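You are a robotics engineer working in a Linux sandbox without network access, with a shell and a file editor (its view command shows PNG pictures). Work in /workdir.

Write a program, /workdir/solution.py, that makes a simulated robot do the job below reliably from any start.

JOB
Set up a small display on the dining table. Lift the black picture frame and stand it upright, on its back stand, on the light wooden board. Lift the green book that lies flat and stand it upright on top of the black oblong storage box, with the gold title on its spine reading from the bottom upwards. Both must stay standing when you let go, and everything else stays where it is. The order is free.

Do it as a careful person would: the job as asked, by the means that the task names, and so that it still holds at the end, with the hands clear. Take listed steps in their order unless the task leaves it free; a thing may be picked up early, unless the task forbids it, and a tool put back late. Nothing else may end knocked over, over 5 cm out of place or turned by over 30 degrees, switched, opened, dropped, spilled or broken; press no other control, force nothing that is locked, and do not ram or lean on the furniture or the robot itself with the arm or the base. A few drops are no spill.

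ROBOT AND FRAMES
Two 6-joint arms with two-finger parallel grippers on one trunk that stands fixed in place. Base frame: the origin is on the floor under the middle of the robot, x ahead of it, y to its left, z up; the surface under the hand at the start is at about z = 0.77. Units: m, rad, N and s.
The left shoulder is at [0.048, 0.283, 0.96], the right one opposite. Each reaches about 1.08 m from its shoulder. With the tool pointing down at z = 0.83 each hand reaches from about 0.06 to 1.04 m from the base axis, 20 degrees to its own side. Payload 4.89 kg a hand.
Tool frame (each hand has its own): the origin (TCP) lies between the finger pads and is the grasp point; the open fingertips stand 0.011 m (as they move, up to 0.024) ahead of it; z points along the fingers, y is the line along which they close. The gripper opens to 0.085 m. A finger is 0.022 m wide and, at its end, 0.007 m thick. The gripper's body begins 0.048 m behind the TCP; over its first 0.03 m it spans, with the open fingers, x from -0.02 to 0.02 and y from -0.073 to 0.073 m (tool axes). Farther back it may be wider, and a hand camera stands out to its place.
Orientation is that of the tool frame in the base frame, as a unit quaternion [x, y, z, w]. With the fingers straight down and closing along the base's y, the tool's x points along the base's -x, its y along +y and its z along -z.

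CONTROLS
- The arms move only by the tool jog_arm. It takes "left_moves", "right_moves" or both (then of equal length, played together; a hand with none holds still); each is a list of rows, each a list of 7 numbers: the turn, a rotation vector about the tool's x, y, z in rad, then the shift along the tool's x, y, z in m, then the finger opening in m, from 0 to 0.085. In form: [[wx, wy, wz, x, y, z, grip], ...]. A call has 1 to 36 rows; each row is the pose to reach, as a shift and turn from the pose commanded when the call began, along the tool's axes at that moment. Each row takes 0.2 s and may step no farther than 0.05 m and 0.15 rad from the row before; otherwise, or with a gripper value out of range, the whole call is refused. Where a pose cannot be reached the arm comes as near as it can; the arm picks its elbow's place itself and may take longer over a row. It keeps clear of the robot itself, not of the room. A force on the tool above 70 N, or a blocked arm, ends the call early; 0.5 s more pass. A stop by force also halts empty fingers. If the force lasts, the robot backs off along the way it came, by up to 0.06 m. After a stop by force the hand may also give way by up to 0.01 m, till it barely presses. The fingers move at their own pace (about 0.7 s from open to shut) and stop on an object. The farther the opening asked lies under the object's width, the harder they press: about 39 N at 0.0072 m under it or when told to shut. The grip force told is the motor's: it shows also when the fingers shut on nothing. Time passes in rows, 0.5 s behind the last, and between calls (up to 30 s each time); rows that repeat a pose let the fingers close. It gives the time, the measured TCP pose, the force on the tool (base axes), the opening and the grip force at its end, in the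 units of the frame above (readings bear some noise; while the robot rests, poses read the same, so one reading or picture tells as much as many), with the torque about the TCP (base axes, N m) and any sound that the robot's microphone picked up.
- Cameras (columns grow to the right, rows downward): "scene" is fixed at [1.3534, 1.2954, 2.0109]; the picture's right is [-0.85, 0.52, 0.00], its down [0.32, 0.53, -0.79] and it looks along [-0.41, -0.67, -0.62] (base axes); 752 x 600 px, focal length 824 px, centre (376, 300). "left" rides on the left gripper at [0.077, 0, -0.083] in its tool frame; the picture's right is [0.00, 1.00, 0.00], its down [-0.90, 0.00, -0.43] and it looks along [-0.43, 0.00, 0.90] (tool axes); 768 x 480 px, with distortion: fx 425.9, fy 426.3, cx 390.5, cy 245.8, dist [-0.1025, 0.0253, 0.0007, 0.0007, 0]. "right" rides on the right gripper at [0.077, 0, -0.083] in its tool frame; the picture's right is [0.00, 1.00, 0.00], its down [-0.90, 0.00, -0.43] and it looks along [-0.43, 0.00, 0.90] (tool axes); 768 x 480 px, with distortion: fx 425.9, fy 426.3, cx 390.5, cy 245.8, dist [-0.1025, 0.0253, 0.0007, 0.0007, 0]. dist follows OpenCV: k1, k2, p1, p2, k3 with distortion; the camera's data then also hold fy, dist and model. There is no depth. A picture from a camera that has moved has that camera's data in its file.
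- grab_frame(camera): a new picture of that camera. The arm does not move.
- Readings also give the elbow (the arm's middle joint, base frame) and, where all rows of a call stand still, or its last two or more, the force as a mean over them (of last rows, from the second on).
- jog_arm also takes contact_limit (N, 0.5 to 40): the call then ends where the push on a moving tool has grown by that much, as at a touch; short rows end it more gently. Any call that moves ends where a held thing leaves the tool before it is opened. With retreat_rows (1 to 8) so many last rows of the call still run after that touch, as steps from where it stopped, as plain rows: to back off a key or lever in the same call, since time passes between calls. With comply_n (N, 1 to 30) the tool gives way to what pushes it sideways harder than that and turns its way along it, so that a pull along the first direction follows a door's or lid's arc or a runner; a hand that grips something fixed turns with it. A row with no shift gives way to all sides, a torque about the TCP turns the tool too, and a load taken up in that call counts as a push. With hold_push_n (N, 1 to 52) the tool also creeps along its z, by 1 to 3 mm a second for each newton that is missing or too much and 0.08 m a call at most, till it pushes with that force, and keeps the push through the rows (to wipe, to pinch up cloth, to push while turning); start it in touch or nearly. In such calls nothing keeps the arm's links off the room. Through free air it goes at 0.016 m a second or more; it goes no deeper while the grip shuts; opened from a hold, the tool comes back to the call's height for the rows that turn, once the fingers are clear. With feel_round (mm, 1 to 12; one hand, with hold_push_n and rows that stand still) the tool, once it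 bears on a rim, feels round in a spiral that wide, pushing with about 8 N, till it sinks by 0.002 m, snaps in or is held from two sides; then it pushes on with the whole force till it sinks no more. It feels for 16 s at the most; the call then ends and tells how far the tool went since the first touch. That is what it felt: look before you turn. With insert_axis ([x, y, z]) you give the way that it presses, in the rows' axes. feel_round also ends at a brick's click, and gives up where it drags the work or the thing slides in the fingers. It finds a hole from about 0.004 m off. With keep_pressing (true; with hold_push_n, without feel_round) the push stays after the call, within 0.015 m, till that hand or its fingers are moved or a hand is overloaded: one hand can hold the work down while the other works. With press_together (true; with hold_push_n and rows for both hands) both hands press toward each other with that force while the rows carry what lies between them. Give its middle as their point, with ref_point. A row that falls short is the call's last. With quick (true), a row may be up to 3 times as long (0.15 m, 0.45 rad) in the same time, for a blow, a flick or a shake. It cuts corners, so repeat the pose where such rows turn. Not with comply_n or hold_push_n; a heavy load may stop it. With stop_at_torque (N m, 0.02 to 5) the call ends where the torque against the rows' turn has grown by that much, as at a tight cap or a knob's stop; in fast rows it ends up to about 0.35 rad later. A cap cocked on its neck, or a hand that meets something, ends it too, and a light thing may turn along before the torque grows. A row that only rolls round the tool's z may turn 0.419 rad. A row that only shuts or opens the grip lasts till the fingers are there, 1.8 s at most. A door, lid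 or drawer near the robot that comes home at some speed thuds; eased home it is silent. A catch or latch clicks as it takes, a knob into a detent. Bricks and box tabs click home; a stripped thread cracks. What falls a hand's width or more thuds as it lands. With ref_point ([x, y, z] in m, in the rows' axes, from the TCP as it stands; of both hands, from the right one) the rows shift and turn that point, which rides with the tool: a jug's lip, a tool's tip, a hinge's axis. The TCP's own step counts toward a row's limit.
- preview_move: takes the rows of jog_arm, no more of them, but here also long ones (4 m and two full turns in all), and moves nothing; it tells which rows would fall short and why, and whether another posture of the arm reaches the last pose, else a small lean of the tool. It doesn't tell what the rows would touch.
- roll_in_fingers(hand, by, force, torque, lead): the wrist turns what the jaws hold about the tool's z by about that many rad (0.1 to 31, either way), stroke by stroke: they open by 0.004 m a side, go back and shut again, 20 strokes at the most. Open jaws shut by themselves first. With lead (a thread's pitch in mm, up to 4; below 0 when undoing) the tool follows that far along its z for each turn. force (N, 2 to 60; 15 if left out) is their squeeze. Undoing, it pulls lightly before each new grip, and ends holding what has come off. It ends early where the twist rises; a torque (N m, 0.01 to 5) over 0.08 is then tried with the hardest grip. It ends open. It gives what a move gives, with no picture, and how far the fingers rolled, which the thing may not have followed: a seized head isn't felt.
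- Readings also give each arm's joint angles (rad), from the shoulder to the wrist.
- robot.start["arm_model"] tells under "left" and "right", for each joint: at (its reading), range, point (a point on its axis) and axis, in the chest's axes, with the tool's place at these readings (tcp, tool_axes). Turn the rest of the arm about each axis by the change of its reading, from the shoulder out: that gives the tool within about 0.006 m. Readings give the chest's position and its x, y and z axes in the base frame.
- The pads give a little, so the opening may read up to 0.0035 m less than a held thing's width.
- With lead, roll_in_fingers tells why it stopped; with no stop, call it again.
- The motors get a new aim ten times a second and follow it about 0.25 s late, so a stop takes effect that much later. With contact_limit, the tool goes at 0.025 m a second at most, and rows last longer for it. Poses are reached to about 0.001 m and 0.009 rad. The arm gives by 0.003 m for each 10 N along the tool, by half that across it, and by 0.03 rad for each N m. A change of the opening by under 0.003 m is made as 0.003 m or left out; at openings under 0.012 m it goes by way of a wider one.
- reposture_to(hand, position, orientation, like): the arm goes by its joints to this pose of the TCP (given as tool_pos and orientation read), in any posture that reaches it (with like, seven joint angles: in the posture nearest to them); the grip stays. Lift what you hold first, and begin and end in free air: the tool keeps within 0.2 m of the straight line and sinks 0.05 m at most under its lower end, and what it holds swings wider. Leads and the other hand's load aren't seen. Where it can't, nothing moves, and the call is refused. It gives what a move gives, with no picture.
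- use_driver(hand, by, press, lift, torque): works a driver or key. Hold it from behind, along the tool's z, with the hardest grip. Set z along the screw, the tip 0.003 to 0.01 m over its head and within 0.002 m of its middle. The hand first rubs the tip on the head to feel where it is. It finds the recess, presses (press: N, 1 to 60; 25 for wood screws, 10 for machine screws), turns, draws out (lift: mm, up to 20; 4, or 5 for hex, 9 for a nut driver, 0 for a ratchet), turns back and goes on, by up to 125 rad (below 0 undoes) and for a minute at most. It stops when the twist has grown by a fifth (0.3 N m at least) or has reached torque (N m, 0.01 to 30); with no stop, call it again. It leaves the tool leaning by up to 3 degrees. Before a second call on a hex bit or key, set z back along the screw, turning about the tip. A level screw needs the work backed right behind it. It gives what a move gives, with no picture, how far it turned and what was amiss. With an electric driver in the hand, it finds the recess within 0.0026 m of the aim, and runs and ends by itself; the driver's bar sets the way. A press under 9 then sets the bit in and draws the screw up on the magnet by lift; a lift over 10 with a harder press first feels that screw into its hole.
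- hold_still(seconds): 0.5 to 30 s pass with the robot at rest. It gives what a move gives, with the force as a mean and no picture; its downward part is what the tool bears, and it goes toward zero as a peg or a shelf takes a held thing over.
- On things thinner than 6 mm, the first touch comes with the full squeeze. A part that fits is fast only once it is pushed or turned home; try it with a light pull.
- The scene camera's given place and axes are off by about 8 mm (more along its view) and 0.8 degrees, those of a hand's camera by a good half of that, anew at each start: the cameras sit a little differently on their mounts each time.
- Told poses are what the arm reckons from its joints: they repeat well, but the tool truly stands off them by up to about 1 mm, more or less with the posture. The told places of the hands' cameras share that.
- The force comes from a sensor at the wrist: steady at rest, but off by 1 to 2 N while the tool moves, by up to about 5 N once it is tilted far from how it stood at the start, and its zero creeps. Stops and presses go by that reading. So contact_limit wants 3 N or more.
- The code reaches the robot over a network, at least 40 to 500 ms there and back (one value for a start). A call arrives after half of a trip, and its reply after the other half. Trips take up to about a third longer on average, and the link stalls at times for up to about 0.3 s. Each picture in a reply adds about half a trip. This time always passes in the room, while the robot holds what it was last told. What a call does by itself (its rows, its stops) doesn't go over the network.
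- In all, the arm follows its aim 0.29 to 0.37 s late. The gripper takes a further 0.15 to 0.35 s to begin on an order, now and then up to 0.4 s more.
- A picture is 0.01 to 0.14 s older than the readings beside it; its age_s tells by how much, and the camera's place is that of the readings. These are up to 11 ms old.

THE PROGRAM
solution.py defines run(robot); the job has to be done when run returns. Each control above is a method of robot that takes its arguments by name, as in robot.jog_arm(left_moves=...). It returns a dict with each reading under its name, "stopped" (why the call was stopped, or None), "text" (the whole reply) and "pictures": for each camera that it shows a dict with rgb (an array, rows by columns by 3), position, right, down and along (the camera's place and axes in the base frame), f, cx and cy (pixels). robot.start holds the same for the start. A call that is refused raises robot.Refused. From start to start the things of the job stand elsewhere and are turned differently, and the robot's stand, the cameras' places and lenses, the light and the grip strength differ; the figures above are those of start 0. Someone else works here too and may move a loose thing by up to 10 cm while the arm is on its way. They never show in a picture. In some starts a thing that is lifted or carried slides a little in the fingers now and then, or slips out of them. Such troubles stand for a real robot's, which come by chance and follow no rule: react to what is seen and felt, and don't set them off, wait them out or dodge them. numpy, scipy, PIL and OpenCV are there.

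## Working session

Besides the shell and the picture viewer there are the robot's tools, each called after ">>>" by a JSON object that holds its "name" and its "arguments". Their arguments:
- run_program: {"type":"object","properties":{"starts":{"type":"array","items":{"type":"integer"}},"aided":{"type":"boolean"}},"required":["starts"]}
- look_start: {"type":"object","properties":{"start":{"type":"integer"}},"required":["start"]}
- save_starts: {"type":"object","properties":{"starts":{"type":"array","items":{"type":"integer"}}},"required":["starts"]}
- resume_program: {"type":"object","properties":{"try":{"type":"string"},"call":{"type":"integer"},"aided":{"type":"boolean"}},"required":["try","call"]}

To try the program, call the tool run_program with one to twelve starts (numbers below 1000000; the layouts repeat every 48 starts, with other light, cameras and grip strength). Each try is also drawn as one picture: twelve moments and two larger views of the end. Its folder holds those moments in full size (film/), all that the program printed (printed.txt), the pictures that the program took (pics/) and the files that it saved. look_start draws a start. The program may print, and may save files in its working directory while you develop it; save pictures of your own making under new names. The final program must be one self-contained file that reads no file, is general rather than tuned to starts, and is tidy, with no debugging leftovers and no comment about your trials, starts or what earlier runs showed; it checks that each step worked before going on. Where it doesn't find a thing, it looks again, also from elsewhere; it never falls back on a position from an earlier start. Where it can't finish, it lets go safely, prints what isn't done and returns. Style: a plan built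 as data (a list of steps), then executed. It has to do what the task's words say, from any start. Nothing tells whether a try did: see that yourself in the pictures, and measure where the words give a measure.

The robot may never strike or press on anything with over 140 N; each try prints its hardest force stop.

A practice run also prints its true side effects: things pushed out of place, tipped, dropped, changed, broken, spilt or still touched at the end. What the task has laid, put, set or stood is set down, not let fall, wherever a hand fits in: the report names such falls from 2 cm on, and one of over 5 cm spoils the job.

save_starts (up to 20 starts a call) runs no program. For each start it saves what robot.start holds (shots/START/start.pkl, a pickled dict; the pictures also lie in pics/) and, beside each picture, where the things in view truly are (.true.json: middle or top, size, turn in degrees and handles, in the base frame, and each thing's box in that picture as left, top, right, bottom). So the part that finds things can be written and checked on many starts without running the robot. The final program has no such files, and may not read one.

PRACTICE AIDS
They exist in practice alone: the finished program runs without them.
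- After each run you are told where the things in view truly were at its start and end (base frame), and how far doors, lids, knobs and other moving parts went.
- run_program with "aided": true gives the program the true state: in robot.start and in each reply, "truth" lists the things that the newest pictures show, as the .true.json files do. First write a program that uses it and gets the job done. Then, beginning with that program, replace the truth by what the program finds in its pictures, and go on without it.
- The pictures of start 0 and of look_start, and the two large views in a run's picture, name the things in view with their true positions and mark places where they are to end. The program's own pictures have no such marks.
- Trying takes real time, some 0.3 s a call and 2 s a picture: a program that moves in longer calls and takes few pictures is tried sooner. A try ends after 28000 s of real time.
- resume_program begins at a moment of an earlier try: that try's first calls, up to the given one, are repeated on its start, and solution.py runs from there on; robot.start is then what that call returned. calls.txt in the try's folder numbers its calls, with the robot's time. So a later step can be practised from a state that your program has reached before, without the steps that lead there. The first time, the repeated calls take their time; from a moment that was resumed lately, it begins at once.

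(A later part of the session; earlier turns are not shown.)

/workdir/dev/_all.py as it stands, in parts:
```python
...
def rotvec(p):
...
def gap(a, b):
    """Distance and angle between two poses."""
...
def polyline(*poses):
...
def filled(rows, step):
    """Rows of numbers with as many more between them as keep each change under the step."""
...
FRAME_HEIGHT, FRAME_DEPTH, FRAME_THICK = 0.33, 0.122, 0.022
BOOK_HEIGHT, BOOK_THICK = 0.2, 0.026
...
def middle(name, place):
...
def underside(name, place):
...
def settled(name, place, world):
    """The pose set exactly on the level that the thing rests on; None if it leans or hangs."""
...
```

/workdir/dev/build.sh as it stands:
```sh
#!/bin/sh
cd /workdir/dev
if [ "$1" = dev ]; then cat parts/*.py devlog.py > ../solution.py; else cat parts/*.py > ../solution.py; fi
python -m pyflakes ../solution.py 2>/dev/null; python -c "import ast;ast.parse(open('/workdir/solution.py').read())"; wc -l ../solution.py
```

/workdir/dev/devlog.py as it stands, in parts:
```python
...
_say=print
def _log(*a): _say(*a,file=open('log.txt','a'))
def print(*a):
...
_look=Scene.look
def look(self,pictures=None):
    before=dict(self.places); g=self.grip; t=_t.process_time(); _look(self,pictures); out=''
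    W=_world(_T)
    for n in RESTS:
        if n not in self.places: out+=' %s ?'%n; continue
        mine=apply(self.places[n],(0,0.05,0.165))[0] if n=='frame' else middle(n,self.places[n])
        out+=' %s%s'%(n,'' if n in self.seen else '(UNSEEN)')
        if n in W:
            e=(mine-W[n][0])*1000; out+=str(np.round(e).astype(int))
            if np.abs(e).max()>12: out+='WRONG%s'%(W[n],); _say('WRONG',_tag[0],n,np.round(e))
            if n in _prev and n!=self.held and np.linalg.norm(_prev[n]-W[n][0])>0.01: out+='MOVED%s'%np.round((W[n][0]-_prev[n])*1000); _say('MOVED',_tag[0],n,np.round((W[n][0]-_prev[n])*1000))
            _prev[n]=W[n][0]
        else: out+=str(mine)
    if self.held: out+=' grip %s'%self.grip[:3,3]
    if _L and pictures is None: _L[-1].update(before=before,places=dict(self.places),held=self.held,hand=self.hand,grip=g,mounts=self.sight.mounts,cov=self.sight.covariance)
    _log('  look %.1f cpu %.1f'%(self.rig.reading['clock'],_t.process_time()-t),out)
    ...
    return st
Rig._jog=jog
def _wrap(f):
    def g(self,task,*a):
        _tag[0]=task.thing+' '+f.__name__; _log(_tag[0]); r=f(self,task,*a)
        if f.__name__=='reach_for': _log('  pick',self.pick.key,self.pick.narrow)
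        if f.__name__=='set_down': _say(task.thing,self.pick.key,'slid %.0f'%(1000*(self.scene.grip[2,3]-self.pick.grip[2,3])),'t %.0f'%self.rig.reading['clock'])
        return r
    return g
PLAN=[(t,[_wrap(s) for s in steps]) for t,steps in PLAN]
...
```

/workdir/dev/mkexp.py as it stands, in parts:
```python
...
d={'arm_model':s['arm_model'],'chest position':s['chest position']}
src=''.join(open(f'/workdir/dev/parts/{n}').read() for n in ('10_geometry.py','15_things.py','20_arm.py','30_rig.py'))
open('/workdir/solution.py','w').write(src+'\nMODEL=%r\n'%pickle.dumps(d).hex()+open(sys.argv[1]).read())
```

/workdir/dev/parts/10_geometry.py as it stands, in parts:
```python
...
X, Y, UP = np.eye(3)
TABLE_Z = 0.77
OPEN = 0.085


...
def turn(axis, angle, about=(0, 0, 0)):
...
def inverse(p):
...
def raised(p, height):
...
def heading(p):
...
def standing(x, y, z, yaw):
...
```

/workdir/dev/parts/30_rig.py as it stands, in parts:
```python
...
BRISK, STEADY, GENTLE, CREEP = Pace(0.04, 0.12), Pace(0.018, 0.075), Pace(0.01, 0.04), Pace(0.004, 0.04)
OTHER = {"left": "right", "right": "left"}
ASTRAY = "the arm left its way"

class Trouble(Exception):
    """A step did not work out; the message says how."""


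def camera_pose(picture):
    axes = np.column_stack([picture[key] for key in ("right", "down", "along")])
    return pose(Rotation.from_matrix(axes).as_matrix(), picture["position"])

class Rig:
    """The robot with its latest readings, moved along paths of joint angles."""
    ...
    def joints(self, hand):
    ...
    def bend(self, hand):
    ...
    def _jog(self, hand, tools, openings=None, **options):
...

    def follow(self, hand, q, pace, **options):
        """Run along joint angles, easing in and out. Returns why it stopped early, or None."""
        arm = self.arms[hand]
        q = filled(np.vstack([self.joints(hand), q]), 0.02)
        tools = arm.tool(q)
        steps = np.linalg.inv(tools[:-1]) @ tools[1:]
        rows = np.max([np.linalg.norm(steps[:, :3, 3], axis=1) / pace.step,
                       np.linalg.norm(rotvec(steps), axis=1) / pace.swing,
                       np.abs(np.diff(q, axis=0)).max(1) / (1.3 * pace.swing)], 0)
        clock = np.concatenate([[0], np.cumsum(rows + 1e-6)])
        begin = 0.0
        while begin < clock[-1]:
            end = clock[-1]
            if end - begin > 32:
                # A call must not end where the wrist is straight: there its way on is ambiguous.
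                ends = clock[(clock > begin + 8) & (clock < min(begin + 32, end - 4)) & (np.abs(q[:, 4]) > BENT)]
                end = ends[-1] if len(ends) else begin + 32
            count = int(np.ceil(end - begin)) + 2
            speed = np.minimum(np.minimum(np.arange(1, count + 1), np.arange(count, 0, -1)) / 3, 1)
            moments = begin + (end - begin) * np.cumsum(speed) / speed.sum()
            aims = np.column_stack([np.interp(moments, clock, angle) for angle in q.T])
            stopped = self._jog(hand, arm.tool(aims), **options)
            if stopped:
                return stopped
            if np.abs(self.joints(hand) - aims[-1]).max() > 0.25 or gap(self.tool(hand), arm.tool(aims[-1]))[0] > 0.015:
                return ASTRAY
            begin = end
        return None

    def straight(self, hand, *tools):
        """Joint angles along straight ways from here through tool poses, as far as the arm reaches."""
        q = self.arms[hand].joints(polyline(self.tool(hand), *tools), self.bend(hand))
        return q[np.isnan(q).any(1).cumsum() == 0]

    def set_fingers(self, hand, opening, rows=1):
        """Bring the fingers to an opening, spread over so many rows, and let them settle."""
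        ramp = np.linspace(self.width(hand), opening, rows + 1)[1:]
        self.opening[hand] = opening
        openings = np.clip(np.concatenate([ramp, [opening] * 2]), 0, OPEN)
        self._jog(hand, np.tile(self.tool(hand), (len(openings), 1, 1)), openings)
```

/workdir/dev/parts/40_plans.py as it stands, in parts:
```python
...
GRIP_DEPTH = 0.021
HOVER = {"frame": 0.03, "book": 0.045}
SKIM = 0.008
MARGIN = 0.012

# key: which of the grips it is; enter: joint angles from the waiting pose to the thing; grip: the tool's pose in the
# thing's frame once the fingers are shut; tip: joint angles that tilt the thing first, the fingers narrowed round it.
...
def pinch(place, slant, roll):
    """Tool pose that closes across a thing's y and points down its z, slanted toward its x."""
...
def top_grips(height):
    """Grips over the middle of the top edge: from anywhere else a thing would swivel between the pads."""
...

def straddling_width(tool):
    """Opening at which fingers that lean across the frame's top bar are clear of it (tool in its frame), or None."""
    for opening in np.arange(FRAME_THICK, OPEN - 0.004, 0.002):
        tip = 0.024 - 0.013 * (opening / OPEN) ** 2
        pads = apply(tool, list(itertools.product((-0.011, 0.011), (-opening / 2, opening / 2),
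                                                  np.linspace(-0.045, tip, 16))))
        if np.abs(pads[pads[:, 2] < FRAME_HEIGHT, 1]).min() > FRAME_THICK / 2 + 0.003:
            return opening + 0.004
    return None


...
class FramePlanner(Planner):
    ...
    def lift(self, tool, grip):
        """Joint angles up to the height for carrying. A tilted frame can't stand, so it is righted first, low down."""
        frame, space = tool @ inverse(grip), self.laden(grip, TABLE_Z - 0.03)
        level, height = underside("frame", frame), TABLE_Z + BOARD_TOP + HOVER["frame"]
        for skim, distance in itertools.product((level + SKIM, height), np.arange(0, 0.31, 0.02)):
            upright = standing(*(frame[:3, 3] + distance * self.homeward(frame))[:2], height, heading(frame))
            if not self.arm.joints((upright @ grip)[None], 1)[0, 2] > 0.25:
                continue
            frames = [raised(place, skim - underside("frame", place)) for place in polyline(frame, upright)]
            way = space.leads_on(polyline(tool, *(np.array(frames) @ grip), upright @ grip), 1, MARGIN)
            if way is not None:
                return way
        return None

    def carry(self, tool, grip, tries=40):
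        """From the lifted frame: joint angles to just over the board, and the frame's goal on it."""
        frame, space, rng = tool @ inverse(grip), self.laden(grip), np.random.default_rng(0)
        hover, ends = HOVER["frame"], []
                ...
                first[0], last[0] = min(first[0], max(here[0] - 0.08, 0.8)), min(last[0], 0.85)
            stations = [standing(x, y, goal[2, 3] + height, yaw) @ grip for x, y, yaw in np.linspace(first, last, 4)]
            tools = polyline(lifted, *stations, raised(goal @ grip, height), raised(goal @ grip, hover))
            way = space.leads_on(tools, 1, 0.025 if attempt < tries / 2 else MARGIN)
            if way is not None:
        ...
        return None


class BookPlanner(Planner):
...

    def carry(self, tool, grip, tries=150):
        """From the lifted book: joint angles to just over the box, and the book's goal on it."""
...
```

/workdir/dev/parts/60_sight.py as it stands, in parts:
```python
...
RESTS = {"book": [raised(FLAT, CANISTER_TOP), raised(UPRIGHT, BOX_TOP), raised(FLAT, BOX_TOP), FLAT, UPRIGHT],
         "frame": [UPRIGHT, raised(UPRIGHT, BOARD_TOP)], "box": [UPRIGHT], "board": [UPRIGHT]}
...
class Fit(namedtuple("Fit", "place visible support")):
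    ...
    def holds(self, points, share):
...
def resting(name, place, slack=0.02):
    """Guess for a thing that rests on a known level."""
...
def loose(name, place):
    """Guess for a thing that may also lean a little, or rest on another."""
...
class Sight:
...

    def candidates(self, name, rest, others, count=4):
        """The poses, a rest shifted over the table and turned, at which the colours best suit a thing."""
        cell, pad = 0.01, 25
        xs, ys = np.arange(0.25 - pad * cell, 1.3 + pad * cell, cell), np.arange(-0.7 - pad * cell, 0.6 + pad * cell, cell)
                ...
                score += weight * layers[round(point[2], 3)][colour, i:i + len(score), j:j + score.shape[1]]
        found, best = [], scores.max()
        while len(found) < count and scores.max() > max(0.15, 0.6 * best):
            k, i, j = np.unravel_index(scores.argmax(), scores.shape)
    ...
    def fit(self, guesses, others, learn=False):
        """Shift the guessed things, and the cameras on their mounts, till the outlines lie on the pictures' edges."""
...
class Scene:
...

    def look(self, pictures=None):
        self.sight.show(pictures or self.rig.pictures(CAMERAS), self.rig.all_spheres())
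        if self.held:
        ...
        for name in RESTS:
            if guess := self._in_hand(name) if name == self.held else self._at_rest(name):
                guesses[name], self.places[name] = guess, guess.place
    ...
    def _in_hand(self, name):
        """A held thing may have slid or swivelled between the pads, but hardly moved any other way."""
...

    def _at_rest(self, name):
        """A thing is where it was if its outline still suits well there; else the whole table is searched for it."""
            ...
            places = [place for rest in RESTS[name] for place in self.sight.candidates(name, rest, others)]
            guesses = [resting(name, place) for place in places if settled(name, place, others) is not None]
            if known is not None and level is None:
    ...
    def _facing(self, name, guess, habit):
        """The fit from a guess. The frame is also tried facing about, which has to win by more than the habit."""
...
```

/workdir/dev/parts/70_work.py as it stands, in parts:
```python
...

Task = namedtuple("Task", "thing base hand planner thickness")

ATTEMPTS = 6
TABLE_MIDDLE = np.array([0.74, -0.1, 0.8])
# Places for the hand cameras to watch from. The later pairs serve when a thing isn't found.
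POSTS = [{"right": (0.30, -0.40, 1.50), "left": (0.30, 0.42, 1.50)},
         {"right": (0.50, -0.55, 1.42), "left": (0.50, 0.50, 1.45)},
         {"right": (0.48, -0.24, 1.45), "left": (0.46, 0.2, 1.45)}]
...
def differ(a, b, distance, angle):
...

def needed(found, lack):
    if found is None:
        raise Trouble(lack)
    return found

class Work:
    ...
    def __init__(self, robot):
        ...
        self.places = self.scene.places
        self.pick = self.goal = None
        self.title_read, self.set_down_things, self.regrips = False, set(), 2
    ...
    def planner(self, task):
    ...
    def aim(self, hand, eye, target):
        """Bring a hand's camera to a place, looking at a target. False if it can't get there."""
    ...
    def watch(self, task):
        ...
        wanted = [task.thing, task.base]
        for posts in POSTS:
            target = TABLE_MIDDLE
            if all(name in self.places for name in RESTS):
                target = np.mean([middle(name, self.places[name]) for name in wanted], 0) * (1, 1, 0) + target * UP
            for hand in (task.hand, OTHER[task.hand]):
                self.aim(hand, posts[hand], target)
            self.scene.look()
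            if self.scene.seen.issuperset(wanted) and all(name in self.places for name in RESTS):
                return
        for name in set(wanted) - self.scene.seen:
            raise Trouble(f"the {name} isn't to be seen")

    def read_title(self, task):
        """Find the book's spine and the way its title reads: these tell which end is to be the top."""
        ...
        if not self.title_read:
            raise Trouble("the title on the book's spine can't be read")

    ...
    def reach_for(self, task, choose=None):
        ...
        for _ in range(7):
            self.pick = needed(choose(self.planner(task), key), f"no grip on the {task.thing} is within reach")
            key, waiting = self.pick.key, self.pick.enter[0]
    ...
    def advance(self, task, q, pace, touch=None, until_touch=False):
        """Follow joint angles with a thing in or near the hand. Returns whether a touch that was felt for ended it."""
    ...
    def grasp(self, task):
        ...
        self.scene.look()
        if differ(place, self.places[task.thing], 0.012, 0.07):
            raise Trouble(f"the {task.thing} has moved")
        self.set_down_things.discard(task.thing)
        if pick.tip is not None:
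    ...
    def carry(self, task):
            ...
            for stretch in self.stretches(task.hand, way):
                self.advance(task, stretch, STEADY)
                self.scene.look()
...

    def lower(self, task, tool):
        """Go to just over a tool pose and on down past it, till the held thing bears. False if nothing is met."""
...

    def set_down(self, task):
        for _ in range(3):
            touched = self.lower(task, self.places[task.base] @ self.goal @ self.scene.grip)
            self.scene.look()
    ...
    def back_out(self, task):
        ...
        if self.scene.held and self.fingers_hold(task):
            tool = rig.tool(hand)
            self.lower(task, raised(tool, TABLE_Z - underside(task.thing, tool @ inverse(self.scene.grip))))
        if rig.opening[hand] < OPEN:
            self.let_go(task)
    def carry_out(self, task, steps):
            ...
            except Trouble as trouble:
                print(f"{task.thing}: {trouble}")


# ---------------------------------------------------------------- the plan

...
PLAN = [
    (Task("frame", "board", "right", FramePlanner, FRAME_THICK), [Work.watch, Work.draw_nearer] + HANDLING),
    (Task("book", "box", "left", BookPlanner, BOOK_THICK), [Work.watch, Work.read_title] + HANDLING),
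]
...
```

```bash
cd /workdir/dev; cp -r parts parts_v1; python - <<'E'
import re
def sub(path, old, new):
    s=open(path).read(); assert s.count(old)==1,(path,old,s.count(old)); open(path,'w').write(s.replace(old,new))
P='parts/30_rig.py'
s=open(P).read()
a=s.index('    def follow('); b=s.index('    def set_fingers')
s=s[:a]+'''    def follow(self, hand, q, pace, **options):
        """Run along joint angles. Returns why it stopped early, or None."""
        q = filled(np.vstack([self.joints(hand), q]), 0.02)
        straight = np.abs(q[:, 4]) < 0.2
        cuts = [0, *np.flatnonzero(np.diff(straight)) + 1, len(q) - 1]
        for begin, end in zip(cuts, cuts[1:]):
            if straight[begin] and self._swing(hand, q[end]):
                stopped = self.reading["stopped"] or self._astray(hand, q[end])
            else:
                stopped = self._glide(hand, q[begin:end + 1], pace, **options)
            if stopped:
                return stopped
        return None

    def _swing(self, hand, q):
        """Go by the joints, as is needed where the wrist passes straight. False if that is refused."""
        tool = self.arms[hand].tool(q)
        try:
            self.reading = self.robot.reposture_to(
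                hand=hand, position=tool[:3, 3].tolist(), like=np.insert(q, 2, 0).tolist(),
                orientation=Rotation.from_matrix(tool[:3, :3]).as_quat().tolist())
        except self.robot.Refused:
            return False
        return True

    def _glide(self, hand, q, pace, **options):
        """Go by tool poses, in as few calls as it takes, each easing in and out."""
        arm = self.arms[hand]
        q = filled(np.vstack([self.joints(hand), q]), 0.02)
        tools = arm.tool(q)
        steps = np.linalg.inv(tools[:-1]) @ tools[1:]
        rows = np.max([np.linalg.norm(steps[:, :3, 3], axis=1) / pace.step,
                       np.linalg.norm(rotvec(steps), axis=1) / pace.swing,
                       np.abs(np.diff(q, axis=0)).max(1) / (1.3 * pace.swing)], 0)
        clock = np.concatenate([[0], np.cumsum(rows + 1e-6)])
        cuts = np.linspace(0, clock[-1], int(clock[-1] / 32) + 2)
        for begin, end in zip(cuts, cuts[1:]):
            count = int(np.ceil(end - begin)) + 2
            speed = np.minimum(np.minimum(np.arange(1, count + 1), np.arange(count, 0, -1)) / 3, 1)
            moments = begin + (end - begin) * np.cumsum(speed) / speed.sum()
            aims = np.column_stack([np.interp(moments, clock, angle) for angle in q.T])
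            if stopped := self._jog(hand, arm.tool(aims), **options) or self._astray(hand, aims[-1]):
                return stopped
        return None

    def _astray(self, hand, q):
        off = np.abs(self.joints(hand) - q).max() > 0.25 or gap(self.tool(hand), self.arms[hand].tool(q))[0] > 0.015
        return ASTRAY if off else None

    def straight(self, hand, *tools):
        """Joint angles along straight ways from here through tool poses, or None if the arm doesn't reach."""
        q = self.arms[hand].joints(polyline(self.tool(hand), *tools), self.bend(hand))
        return None if np.isnan(q).any() else q

'''+s[b:]
s=s.replace('''class Trouble(Exception):
    """A step did not work out; the message says how."""
''','''class Trouble(Exception):
    """A step did not work out; the message says how."""


class DeadEnd(Trouble):
    """Trouble that trying again wouldn't help."""
''')
open(P,'w').write(s)
E
grep -n "GRIP_DEPTH\|top_grips" parts/*.py *.py | grep -v _all
```

```text
parts/40_plans.py:5:GRIP_DEPTH = 0.021
parts/40_plans.py:21:def top_grips(height):
parts/40_plans.py:26:                yield (slant, roll), pinch(UP * (height - GRIP_DEPTH), np.radians(slant), roll)
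parts/40_plans.py:94:        grips = {(slant, roll, lean): grip for lean in leans for (slant, roll), grip in top_grips(FRAME_HEIGHT)}
parts/40_plans.py:116:            grip = pinch((side * 0.12, 0, FRAME_HEIGHT - GRIP_DEPTH), np.radians(-side * slant), roll)
parts/40_plans.py:127:            picks = (self.plain_pick(key, move @ frame, top) for key, top in top_grips(FRAME_HEIGHT)
parts/40_plans.py:273:        for key, grip in top_grips(BOOK_HEIGHT):
exp3.py:9:            for key,grip in top_grips(0.2):
t6.py:10:        P=m.Planner(rig,W,'left','book'); k=[key[0] for key,g in m.top_grips(0.2) if P.plain_pick(key,g,-1,0.048)]
```

```bash
cd /workdir/dev; cat > ed.py <<'E'
def sub(path, old, new):
    path='/workdir/dev/parts/'+path
    s=open(path).read(); assert s.count(old)==1,(path,old,s.count(old)); open(path,'w').write(s.replace(old,new))
def between(path, first, nxt, new):
    path='/workdir/dev/parts/'+path
    s=open(path).read(); a=s.index(first); b=s.index(nxt,a); open(path,'w').write(s[:a]+new+s[b:])
E
python - <<'E'
from ed import *
sub('30_rig.py','cuts = [0, *np.flatnonzero(np.diff(straight)) + 1, len(q) - 1]','cuts = np.union1d(np.flatnonzero(np.diff(straight)) + 1, [0, len(q) - 1])')
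P='40_plans.py'
sub(P,'''GRIP_DEPTH = 0.021
HOVER''','''# The book's end stands out only a little over the canister, so the fingers can't go deep on it.
SHALLOW, DEEP = 0.021, 0.034
HOVER''')
sub(P,'''SKIM = 0.008
''','''SKIM = 0.008
# The frame is carried leaning forward a little: were it to land on its stand first, that would pitch it over.
BOW = turn(X, 0.035)
''')
between(P,'def top_grips','def straddling','''def top_grips(height, deepest=SHALLOW):
    """Grips over the middle of the top edge: from anywhere else a thing would swivel between the pads."""
    for slant in (0, 5, -5, 10, -10, 15, -15, 22, -22, 30, -30, 37, -37):
        angle = np.radians(slant)
        depth = np.clip(0.048 * np.cos(angle) - 0.02 * abs(np.sin(angle)) - 0.008, SHALLOW, deepest)
        for roll in (1, -1):
            if abs(slant) < 25 or roll * slant < 0:
                yield (slant, roll), pinch(UP * (height - depth), angle, roll)


''')
sub(P,'''        grips = {(slant, roll, lean): grip for lean in leans for (slant, roll), grip in top_grips(FRAME_HEIGHT)}
''','''        grips = {(slant, roll, lean): grip for lean in leans
                 for (slant, roll), grip in top_grips(FRAME_HEIGHT, DEEP if lean < 20 else SHALLOW)}
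''')
sub(P,'FRAME_HEIGHT - GRIP_DEPTH','FRAME_HEIGHT - SHALLOW')
sub(P,'for key, top in top_grips(FRAME_HEIGHT)\n','for key, top in top_grips(FRAME_HEIGHT, DEEP)\n')
sub(P,'''height, heading(frame))
''','''height, heading(frame)) @ BOW
''')
sub(P,'''            stations = [standing(x, y, goal[2, 3] + height, yaw) @ grip for x, y, yaw in np.linspace(first, last, 4)]
            tools = polyline(lifted, *stations, raised(goal @ grip, height), raised(goal @ grip, hover))
''','''            stations = [standing(x, y, goal[2, 3] + height, yaw) for x, y, yaw in np.linspace(first, last, 4)]
            tools = polyline(lifted, *(np.array(stations + [raised(goal, height), raised(goal, hover)]) @ BOW @ grip))
''')
sub(P,'''    def carry(self, tool, grip, tries=40):''','''    def refuge(self, origin):
        """Where the lifted frame can be put down again: right under it."""
        return standing(*self.world["frame"][:2, 3], TABLE_Z, heading(self.world["frame"]))

    def carry(self, tool, grip, tries=40):''')
sub(P,'''    def carry(self, tool, grip, tries=150):''','''    def refuge(self, origin):
        """Where the lifted book can be put down again: where it was taken from."""
        return origin

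    def carry(self, tool, grip, tries=150):''')

P='60_sight.py'
sub(P,'''    def candidates(self, name, rest, others, count=4):
        """The poses, a rest shifted over the table and turned, at which the colours best suit a thing."""
''','''    def candidates(self, name, rest, others, near, radius, count=4):
        """The poses, a rest shifted over the table near a place and turned, at which the colours best suit a thing."""
''')
sub(P,'''        found, best = [], scores.max()
''','''        scores *= np.hypot(xs[pad:-pad, None] - near[0], ys[pad:-pad] - near[1]) < radius
        found, best = [], scores.max()
''')
sub(P,'''    def look(self, pictures=None):
''','''    def look(self, pictures=None, everywhere=False):
''')
sub(P,'''self._in_hand(name) if name == self.held else self._at_rest(name):''','''self._in_hand(name) if name == self.held else self._at_rest(name, everywhere):''')
between(P,'    def _at_rest','            guesses = [resting','''    def _at_rest(self, name, everywhere):
        """A thing is where it was if its outline still suits well there; else it is searched for."""
        known, level, fits, region = self.places.get(name), None, [], (TABLE_MIDDLE, np.inf)
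        if known is not None:
            level = settled(name, known, self.places)
            guess = loose(name, known) if level is None else resting(name, level)
            fits = [fit for fit in [self._facing(name, guess, 8)] if fit.holds(30, 0.45)]
            if not everywhere:
                region = middle(name, known), 0.35 if level is None else 0.16
        if not any(fit.holds(30, 0.75) for fit in fits):
            others = {other: place for other, place in self.places.items() if other != name}
            places = [place for rest in RESTS[name] for place in self.sight.candidates(name, rest, others, *region)]
''')
sub('10_geometry.py','''TABLE_Z = 0.77
''','''TABLE_Z = 0.77
TABLE_MIDDLE = np.array([0.74, -0.1, 0.8])
''')
P='70_work.py'
sub(P,'''TABLE_MIDDLE = np.array([0.74, -0.1, 0.8])
''','')
sub(P,'''Task = namedtuple("Task", "thing base hand planner thickness")''','''Task = namedtuple("Task", "thing base hand planner thickness pace")''')
sub(P,'''FramePlanner, FRAME_THICK)''','''FramePlanner, FRAME_THICK, GENTLE)''')
sub(P,'''BookPlanner, BOOK_THICK)''','''BookPlanner, BOOK_THICK, STEADY)''')
sub(P,'''self.advance(task, stretch, STEADY)''','''self.advance(task, stretch, task.pace)''')
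sub(P,'''def needed(found, lack):
    if found is None:
        raise Trouble(lack)
''','''def needed(found, lack, kind=Trouble):
    if found is None:
        raise kind(lack)
''')
sub(P,'self.pick = self.goal = None','self.pick = self.origin = self.goal = None')
between(P,'        for posts in POSTS:','    def read_title','''        for posts in POSTS:
            target = TABLE_MIDDLE
            if posts is POSTS[0] and all(name in self.places for name in RESTS):
                target = np.mean([middle(name, self.places[name]) for name in wanted], 0) * (1, 1, 0) + target * UP
            for hand in (task.hand, OTHER[task.hand]):
                self.aim(hand, posts[hand], target)
            self.scene.look(everywhere=posts is not POSTS[0])
            if self.scene.seen.issuperset(wanted) and all(name in self.places for name in RESTS):
                return
        for name in set(wanted) - self.scene.seen:
            raise DeadEnd(f"the {name} isn't to be seen")

''')
sub(P,'''raise Trouble("the title on''','''raise DeadEnd("the title on''')
sub(P,'''f"no grip on the {task.thing} is within reach")''','''f"no grip on the {task.thing} is within reach", DeadEnd)''')
sub(P,'''        if differ(place, self.places[task.thing], 0.012, 0.07):
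            raise Trouble(f"the {task.thing} has moved")
''','''        self.origin = self.places[task.thing]
        if task.thing not in self.scene.seen or differ(place, self.origin, 0.012, 0.07):
            raise Trouble(f"the {task.thing} has moved")
''')
between(P,'    def lower(','    def set_down','''    def lower(self, task, place):
        """Bring the held thing to just over a pose and on down past it, till it bears. False if nothing is met."""
        rig, hand = self.rig, task.hand
        tool = place @ self.scene.grip
        height = rig.tool(hand)[2, 3] - tool[2, 3]
        q = rig.straight(hand, raised(tool, np.clip(height, 0, 0.015)), raised(tool, -0.015))
        if q is None:
            q = rig.straight(hand, raised(rig.tool(hand), -height - 0.015))
        return q is not None and self.advance(task, q, CREEP, touch=9, until_touch=True)

''')
sub(P,'self.lower(task, self.places[task.base] @ self.goal @ self.scene.grip)','self.lower(task, self.places[task.base] @ self.goal)')
sub(P,'''            tool = rig.tool(hand)
            self.lower(task, raised(tool, TABLE_Z - underside(task.thing, tool @ inverse(self.scene.grip))))
''','''            self.scene.look()
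            self.lower(task, self.planner(task).refuge(self.origin))
''')
sub(P,'''                print(f"{task.thing}: {trouble}")
''','''                print(f"{task.thing}: {trouble}")
                if isinstance(trouble, DeadEnd):
                    return
''')
E
python - <<'E'
s=open('/workdir/dev/devlog.py').read()
s=s.replace("def look(self,pictures=None):","def look(self,pictures=None,everywhere=False):").replace("_look(self,pictures);","_look(self,pictures,everywhere);")
s=s.replace("Rig._jog=jog\n","""Rig._jog=jog
_swing=Rig._swing
def swing(self,hand,q):
    r=_swing(self,hand,q); l=self.reading; _log('    swing',hand,r,l['clock'],'q',self.joints(hand).round(2),'aim',q.round(2),l['stopped'])
    if not r: _say('SWING REFUSED')
    return r
Rig._swing=swing
""")
open('/workdir/dev/devlog.py','w').write(s)
E
./build.sh dev; export OMP_NUM_THREADS=1 OPENBLAS_NUM_THREADS=1; python t2.py; grep -n candidates *.py | grep -v _all
```

```text
1563 ../solution.py
0  (-22, 1, 0) tilt 0 drift 0.00 tilted up to 0.000 q3min 0.14 31 zmax 1.12 0.1s
1  (5, 1, 0) tilt 0 drift 0.02 tilted up to 0.000 q3min 0.31 33 zmax 1.12 0.1s
2  (0, 1, 10) tilt 5 drift 0.00 tilted up to 0.008 q3min 0.36 26 zmax 1.12 0.1s
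3  (-10, 1, 0) tilt 0 drift 0.02 tilted up to 0.000 q3min 0.22 59 zmax 1.12 0.2s
4 draw (45, np.float64(1.0)) 0.21 (-30, 1, 0) tilt 0 drift 0.02 tilted up to 0.000 q3min 0.40 49 zmax 1.13 0.7s
5  (0, 1, 0) tilt 0 drift 0.00 tilted up to 0.000 q3min 1.14 33 zmax 1.12 0.1s
6  (-10, 1, 10) tilt 5 drift 0.08 tilted up to 0.008 q3min 0.16 42 zmax 1.12 0.2s
7  (0, 1, 10) tilt 5 drift 0.04 tilted up to 0.008 q3min 0.30 34 zmax 1.12 0.2s
8  (0, 1, 18) tilt 5 drift 0.04 tilted up to 0.008 q3min 0.34 22 zmax 1.12 0.1s
9  (5, 1, 0) tilt 0 drift 0.02 tilted up to 0.000 q3min 0.19 30 zmax 1.12 0.1s
10 draw (45, np.float64(-1.0)) 0.21 (30, -1, 0) tilt 0 drift 0.02 tilted up to 0.000 q3min 0.39 41 zmax 1.13 0.7s
11  (30, -1, 18) tilt 8 drift 0.10 tilted up to 0.008 q3min 0.26 30 zmax 1.13 0.2s
12  (0, 1, 0) tilt 0 drift 0.00 tilted up to 0.000 q3min 0.70 51 zmax 1.12 0.2s
13  (5, 1, 0) tilt 0 drift 0.02 tilted up to 0.000 q3min 0.21 25 zmax 1.12 0.8s
14  (-30, 1, 0) tilt 0 drift 0.00 tilted up to 0.000 q3min 0.43 35 zmax 1.13 0.1s
15  (0, 1, 0) tilt 0 drift 0.00 tilted up to 0.000 q3min 1.29 21 zmax 1.12 0.1s
16 draw (35, np.float64(-1.0)) 0.18 (10, 1, 0) tilt 0 drift 0.00 tilted up to 0.000 q3min 0.36 30 zmax 1.12 0.4s
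17  (-37, 1, 10) tilt 5 drift 0.02 tilted up to 0.008 q3min 0.27 44 zmax 1.13 0.2s
18  (-37, 1, 0) tilt 0 drift 0.02 tilted up to 0.000 q3min 0.37 74 zmax 1.13 0.2s
19  (0, 1, 0) tilt 0 drift 0.00 tilted up to 0.000 q3min 0.34 30 zmax 1.12 0.1s
20  (0, 1, 0) tilt 0 drift 0.00 tilted up to 0.000 q3min 0.54 35 zmax 1.12 0.1s
21  (0, 1, 26) tilt 14 drift 0.14 tilted up to 0.050 q3min 0.30 25 zmax 1.13 1.0s
22  (15, 1, 0) tilt 0 drift 0.02 tilted up to 0.000 q3min 0.38 39 zmax 1.12 0.1s
23  (0, 1, 0) tilt 0 drift 0.00 tilted up to 0.000 q3min 1.20 35 zmax 1.12 0.1s
24  (-5, 1, 34) tilt 17 drift 0.18 tilted up to 0.008 q3min 0.15 30 zmax 1.13 0.3s
25  (0, 1, 0) tilt 0 drift 0.00 tilted up to 0.000 q3min 1.03 34 zmax 1.12 0.1s
26  (0, 1, 0) tilt 0 drift 0.00 tilted up to 0.000 q3min 1.03 32 zmax 1.12 0.1s
27  (15, 1, 0) tilt 0 drift 0.00 tilted up to 0.000 q3min 0.29 40 zmax 1.12 0.2s
28  (0, 1, 0) tilt 0 drift 0.00 tilted up to 0.000 q3min 0.95 31 zmax 1.12 0.1s
29  (0, 1, 0) tilt 0 drift 0.00 tilted up to 0.000 q3min 1.02 34 zmax 1.12 0.1s
30  (0, 1, 0) tilt 0 drift 0.00 tilted up to 0.000 q3min 1.06 30 zmax 1.12 0.1s
31  (-5, 1, 0) tilt 0 drift 0.00 tilted up to 0.000 q3min 0.44 35 zmax 1.12 0.1s
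32  (0, 1, 0) tilt 0 drift 0.00 tilted up to 0.000 q3min 0.41 26 zmax 1.12 0.1s
33  (0, 1, 0) tilt 0 drift 0.00 tilted up to 0.000 q3min 0.74 25 zmax 1.12 0.1s
34  (0, 1, 10) tilt 5 drift 0.06 tilted up to 0.008 q3min 0.37 21 zmax 1.12 0.1s
35  (0, 1, 34) tilt 14 drift 0.18 tilted up to 0.008 q3min 0.43 29 zmax 1.13 0.2s
```

>>> {"name": "run_program", "arguments": {"starts": [2,4,14,17,22,24,28,29,30,31], "aided": true}}

```text
start 2: the program ran to its end; ended at 155 s after 102 calls; force stops 0; side effects: none; picture: runs/014_start2/film.png
truly, at the start (base frame, m): standing picture middle [0.903, -0.165, 0.935], turned -72.0 degrees; board top [0.618, -0.37, 0.79], turned -105.0 degrees; book middle [0.47, 0.13, 0.933], turned -179.0 degrees; black storage box middle [0.831, 0.177, 0.832], turned -169.0 degrees; tea canister middle [0.47, 0.13, 0.837], turned 180.0 degrees; wooden board middle [0.618, -0.37, 0.78], turned -105.0 degrees
truly, at the end (base frame, m): standing picture middle [0.622, -0.37, 0.955], turned -105.0 degrees; board top [0.618, -0.37, 0.79], turned -105.0 degrees; book middle [0.829, 0.175, 0.995], turned -169.0 degrees; black storage box middle [0.831, 0.177, 0.832], turned -169.0 degrees
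frame (0, 1, 10) slid 2 t 53
book (-5, 1) slid -2 t 141
Done: the frame upright on the board.
Done: the book upright on the box.

start 4: the program ran to its end; ended at 297 s after 150 calls; force stops 0; side effects: none; picture: runs/014_start4/film.png
truly, at the start (base frame, m): standing picture middle [0.999, -0.147, 0.935], turned 150.0 degrees; board top [0.524, -0.25, 0.79], turned -144.0 degrees; book middle [0.52, 0.13, 0.933], turned -179.0 degrees; black storage box middle [0.919, 0.251, 0.832], turned -138.0 degrees; tea canister middle [0.52, 0.13, 0.837], turned -180.0 degrees; wooden board middle [0.524, -0.25, 0.78], turned -144.0 degrees
truly, at the end (base frame, m): standing picture middle [0.523, -0.248, 0.955], turned 36.0 degrees; board top [0.522, -0.251, 0.79], turned -144.0 degrees; book middle [0.917, 0.251, 0.995], turned -138.0 degrees; black storage box middle [0.919, 0.251, 0.832], turned -138.0 degrees
MOVED frame draw_nearer frame [-183.  109.    0.]
frame: the frame has slid to the fingertips
MOVED frame lift frame [ -3.  -4. -12.]
frame (-22, 1, 0) slid 49 t 164
book (-22, 1) slid 9 t 275
Done: the frame upright on the board.
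Done: the book upright on the box.

start 14: the program ran to its end; ended at 208 s after 129 calls; force stops 0; side effects: none; picture: runs/014_start14/film.png
truly, at the start (base frame, m): standing picture middle [0.985, -0.15, 0.935], turned -126.0 degrees; board top [0.53, -0.265, 0.79], turned -163.0 degrees; book middle [0.52, 0.23, 0.933], turned -179.0 degrees; black storage box middle [0.811, 0.3, 0.832], turned -55.0 degrees; tea canister middle [0.52, 0.23, 0.837], turned 180.0 degrees; wooden board middle [0.53, -0.265, 0.78], turned -163.0 degrees
truly, at the end (base frame, m): standing picture middle [0.529, -0.268, 0.955], turned 18.0 degrees; board top [0.527, -0.266, 0.79], turned -164.0 degrees; book middle [0.81, 0.302, 0.995], turned 125.0 degrees; black storage box middle [0.811, 0.3, 0.832], turned -55.0 degrees
frame: the frame slipped from the fingers
MOVED frame carry frame [-80. -20. -50.]
frame (-10, 1, 0) slid 52 t 108
book (0, 1) slid 4 t 193
Done: the frame upright on the board.
Done: the book upright on the box.

start 17: the program ran to its end; ended at 198 s after 110 calls; force stops 0; side effects: none; picture: runs/014_start17/film.png
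truly, at the start (base frame, m): standing picture middle [1.075, -0.388, 0.935], turned -135.0 degrees; board top [0.501, -0.096, 0.79], turned -48.0 degrees; book middle [0.57, 0.18, 0.933], turned -179.0 degrees; black storage box middle [0.879, 0.294, 0.832], turned 154.0 degrees; tea canister middle [0.57, 0.18, 0.837], turned -180.0 degrees
truly, at the end (base frame, m): standing picture middle [0.501, -0.097, 0.955], turned -47.0 degrees; board top [0.501, -0.096, 0.79], turned -48.0 degrees; book middle [0.878, 0.294, 0.995], turned 63.0 degrees; black storage box middle [0.879, 0.294, 0.832], turned 154.0 degrees
frame (-37, 1, 10) slid -1 t 75
book (10, 1) slid 8 t 179
Done: the frame upright on the board.
Done: the book upright on the box.

start 22: the program ran to its end; ended at 202 s after 134 calls; force stops 0; side effects: none; picture: runs/014_start22/film.png
truly, at the start (base frame, m): standing picture middle [0.913, -0.298, 0.935], turned 32.0 degrees; board top [0.501, -0.094, 0.79], turned -24.0 degrees; book middle [0.52, 0.18, 0.933], turned -179.0 degrees; black storage box middle [0.926, 0.195, 0.832], turned 42.0 degrees; tea canister middle [0.52, 0.18, 0.837], turned 180.0 degrees; wooden board middle [0.501, -0.094, 0.78], turned -24.0 degrees
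truly, at the end (base frame, m): standing picture middle [0.504, -0.091, 0.955], turned -24.0 degrees; board top [0.501, -0.094, 0.79], turned -24.0 degrees; book middle [0.867, 0.143, 0.995], turned -138.0 degrees; black storage box middle [0.926, 0.195, 0.832], turned 42.0 degrees
frame: the frame has slid to the fingertips
MOVED frame lift frame [ -1.   4. -29.]
frame (15, 1, 0) slid 8 t 91
book (-10, 1) slid -6 t 186
Done: the frame upright on the board.
Done: the book upright on the box.

start 24: the program ran to its end; ended at 188 s after 102 calls; force stops 0; side effects: none; picture: runs/014_start24/film.png
truly, at the start (base frame, m): standing picture middle [1.047, -0.061, 0.935], turned -80.0 degrees; board top [0.575, -0.337, 0.79], turned 99.0 degrees; book middle [0.52, 0.23, 0.933], turned -179.0 degrees; black storage box middle [0.856, 0.31, 0.832], turned -47.0 degrees; tea canister middle [0.52, 0.23, 0.837], turned 180.0 degrees; wooden board middle [0.575, -0.337, 0.78], turned 99.0 degrees
truly, at the end (base frame, m): standing picture middle [0.576, -0.34, 0.955], turned -82.0 degrees; board top [0.575, -0.337, 0.79], turned 99.0 degrees; book middle [0.856, 0.31, 0.995], turned 43.0 degrees; black storage box middle [0.856, 0.31, 0.832], turned -47.0 degrees
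frame (-10, 1, 34) slid 16 t 58
book (5, 1) slid 9 t 167
Done: the frame upright on the board.
Done: the book upright on the box.

start 28: the program ran to its end; ended at 266 s after 188 calls; force stops 0; side effects: none; picture: runs/014_start28/film.png
truly, at the start (base frame, m): standing picture middle [0.81, -0.383, 0.935], turned -114.0 degrees; board top [0.461, -0.206, 0.79], turned -110.0 degrees; book middle [0.47, 0.13, 0.933], turned -179.0 degrees; black storage box middle [0.802, 0.19, 0.832], turned 74.0 degrees; tea canister middle [0.47, 0.13, 0.837], turned 180.0 degrees; wooden board middle [0.461, -0.206, 0.78], turned -110.0 degrees
truly, at the end (base frame, m): standing picture middle [0.463, -0.206, 0.955], turned -110.0 degrees; board top [0.461, -0.206, 0.79], turned -110.0 degrees; book middle [0.803, 0.19, 0.995], turned 75.0 degrees; black storage box middle [0.802, 0.19, 0.832], turned 74.0 degrees
frame: the frame has slid to the fingertips
frame: the frame slipped from the fingers
MOVED frame carry frame [-73.  67. -31.]
frame: the frame has slid to the fingertips
frame (0, 1, 0) slid 3 t 166
book (0, 1) slid -1 t 251
Done: the frame upright on the board.
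Done: the book upright on the box.

start 29: the program ran to its end; ended at 366 s after 143 calls; force stops 0; side effects: standing frame tipped; standing frame was dropped, not set down; standing picture was let fall 8 cm into its place; picture: runs/014_start29/film.png
truly, at the start (base frame, m): standing picture middle [0.797, -0.348, 0.935], turned -83.0 degrees; board top [0.492, -0.369, 0.79], turned 176.0 degrees; book middle [0.52, 0.18, 0.933], turned -179.0 degrees; black storage box middle [0.866, 0.31, 0.832], turned -156.0 degrees; wooden board middle [0.492, -0.369, 0.78], turned 176.0 degrees; tea canister middle [0.52, 0.18, 0.837], turned 180.0 degrees
truly, at the end (base frame, m): standing picture middle [0.535, -0.372, 0.851], turned -73.0 degrees; board top [0.492, -0.369, 0.79], turned 176.0 degrees; book middle [0.866, 0.309, 0.995], turned 113.0 degrees; black storage box middle [0.866, 0.31, 0.832], turned -156.0 degrees
frame: the frame has slid to the fingertips
MOVED frame lift frame [  4.   1. -18.]
frame: the frame slipped from the fingers
WRONG frame carry frame [121.   5. 136.]
MOVED frame carry frame [-253.  -25. -134.]
WRONG frame watch frame [121.   5. 136.]
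WRONG frame watch frame [121.   5. 136.]
WRONG frame watch frame [121.   5. 136.]
frame: the frame isn't to be seen
WRONG book watch frame [121.   5. 136.]
WRONG book read_title frame [121.   5. 136.]
WRONG book reach_for frame [121.   5. 136.]
WRONG book reach_for frame [121.   5. 136.]
WRONG book grasp frame [121.   5. 136.]
WRONG book lift frame [121.   5. 136.]
WRONG book carry frame [121.   5. 136.]
WRONG book carry board [ 42. -14.   0.]
WRONG book carry frame [121.   5. 136.]
WRONG book carry board [ 49. -12.   0.]
WRONG book carry frame [121.   5. 136.]
WRONG book carry board [ 49. -12.  -0.]
WRONG book set_down frame [121.   5. 136.]
WRONG book set_down board [ 49. -12.  -0.]
book (5, 1) slid 14 t 295
WRONG book let_go frame [121.   5. 136.]
WRONG book let_go board [ 49. -12.  -0.]
WRONG book inspect frame [121.   5. 136.]
WRONG book inspect board [ 49. -12.  -0.]
WRONG frame watch frame [121.   5. 136.]
WRONG frame watch board [ 49. -12.  -0.]
WRONG frame watch frame [121.   5. 136.]
WRONG frame watch board [51. -2. -0.]
WRONG frame watch frame [121.   5. 136.]
WRONG frame watch board [51. -2. -0.]
frame: the frame isn't to be seen
NOT done: the frame upright on the board.
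Done: the book upright on the box.

start 30: the program ran to its end; ended at 146 s after 100 calls; force stops 0; side effects: none; picture: runs/014_start30/film.png
truly, at the start (base frame, m): standing picture middle [0.767, -0.294, 0.935], turned -37.0 degrees; board top [0.402, -0.109, 0.79], turned -161.0 degrees; book middle [0.52, 0.23, 0.933], turned -179.0 degrees; black storage box middle [0.834, 0.402, 0.832], turned 177.0 degrees; tea canister middle [0.52, 0.23, 0.837], turned 180.0 degrees; wooden board middle [0.402, -0.109, 0.78], turned -161.0 degrees
truly, at the end (base frame, m): standing picture middle [0.403, -0.109, 0.955], turned 19.0 degrees; board top [0.402, -0.109, 0.79], turned -161.0 degrees; book middle [0.833, 0.402, 0.995], turned 87.0 degrees; black storage box middle [0.834, 0.402, 0.832], turned 177.0 degrees
frame (0, 1, 0) slid 0 t 46
book (0, 1) slid -4 t 132
Done: the frame upright on the board.
Done: the book upright on the box.

start 31: the program ran to its end; ended at 184 s after 104 calls; force stops 0; side effects: none; picture: runs/014_start31/film.png
truly, at the start (base frame, m): standing picture middle [0.903, -0.375, 0.935], turned -145.0 degrees; board top [0.482, -0.339, 0.79], turned 97.0 degrees; book middle [0.52, 0.18, 0.933], turned -179.0 degrees; black storage box middle [0.833, 0.263, 0.832], turned 20.0 degrees; tea canister middle [0.52, 0.18, 0.837], turned -180.0 degrees; wooden board middle [0.482, -0.339, 0.78], turned 97.0 degrees
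truly, at the end (base frame, m): standing picture middle [0.484, -0.341, 0.955], turned -83.0 degrees; board top [0.482, -0.339, 0.79], turned 97.0 degrees; book middle [0.833, 0.265, 0.995], turned 110.0 degrees; black storage box middle [0.833, 0.263, 0.832], turned 20.0 degrees
frame (-5, 1, 0) slid 11 t 55
book (0, 1) slid 4 t 165
Done: the frame upright on the board.
Done: the book upright on the box.
```

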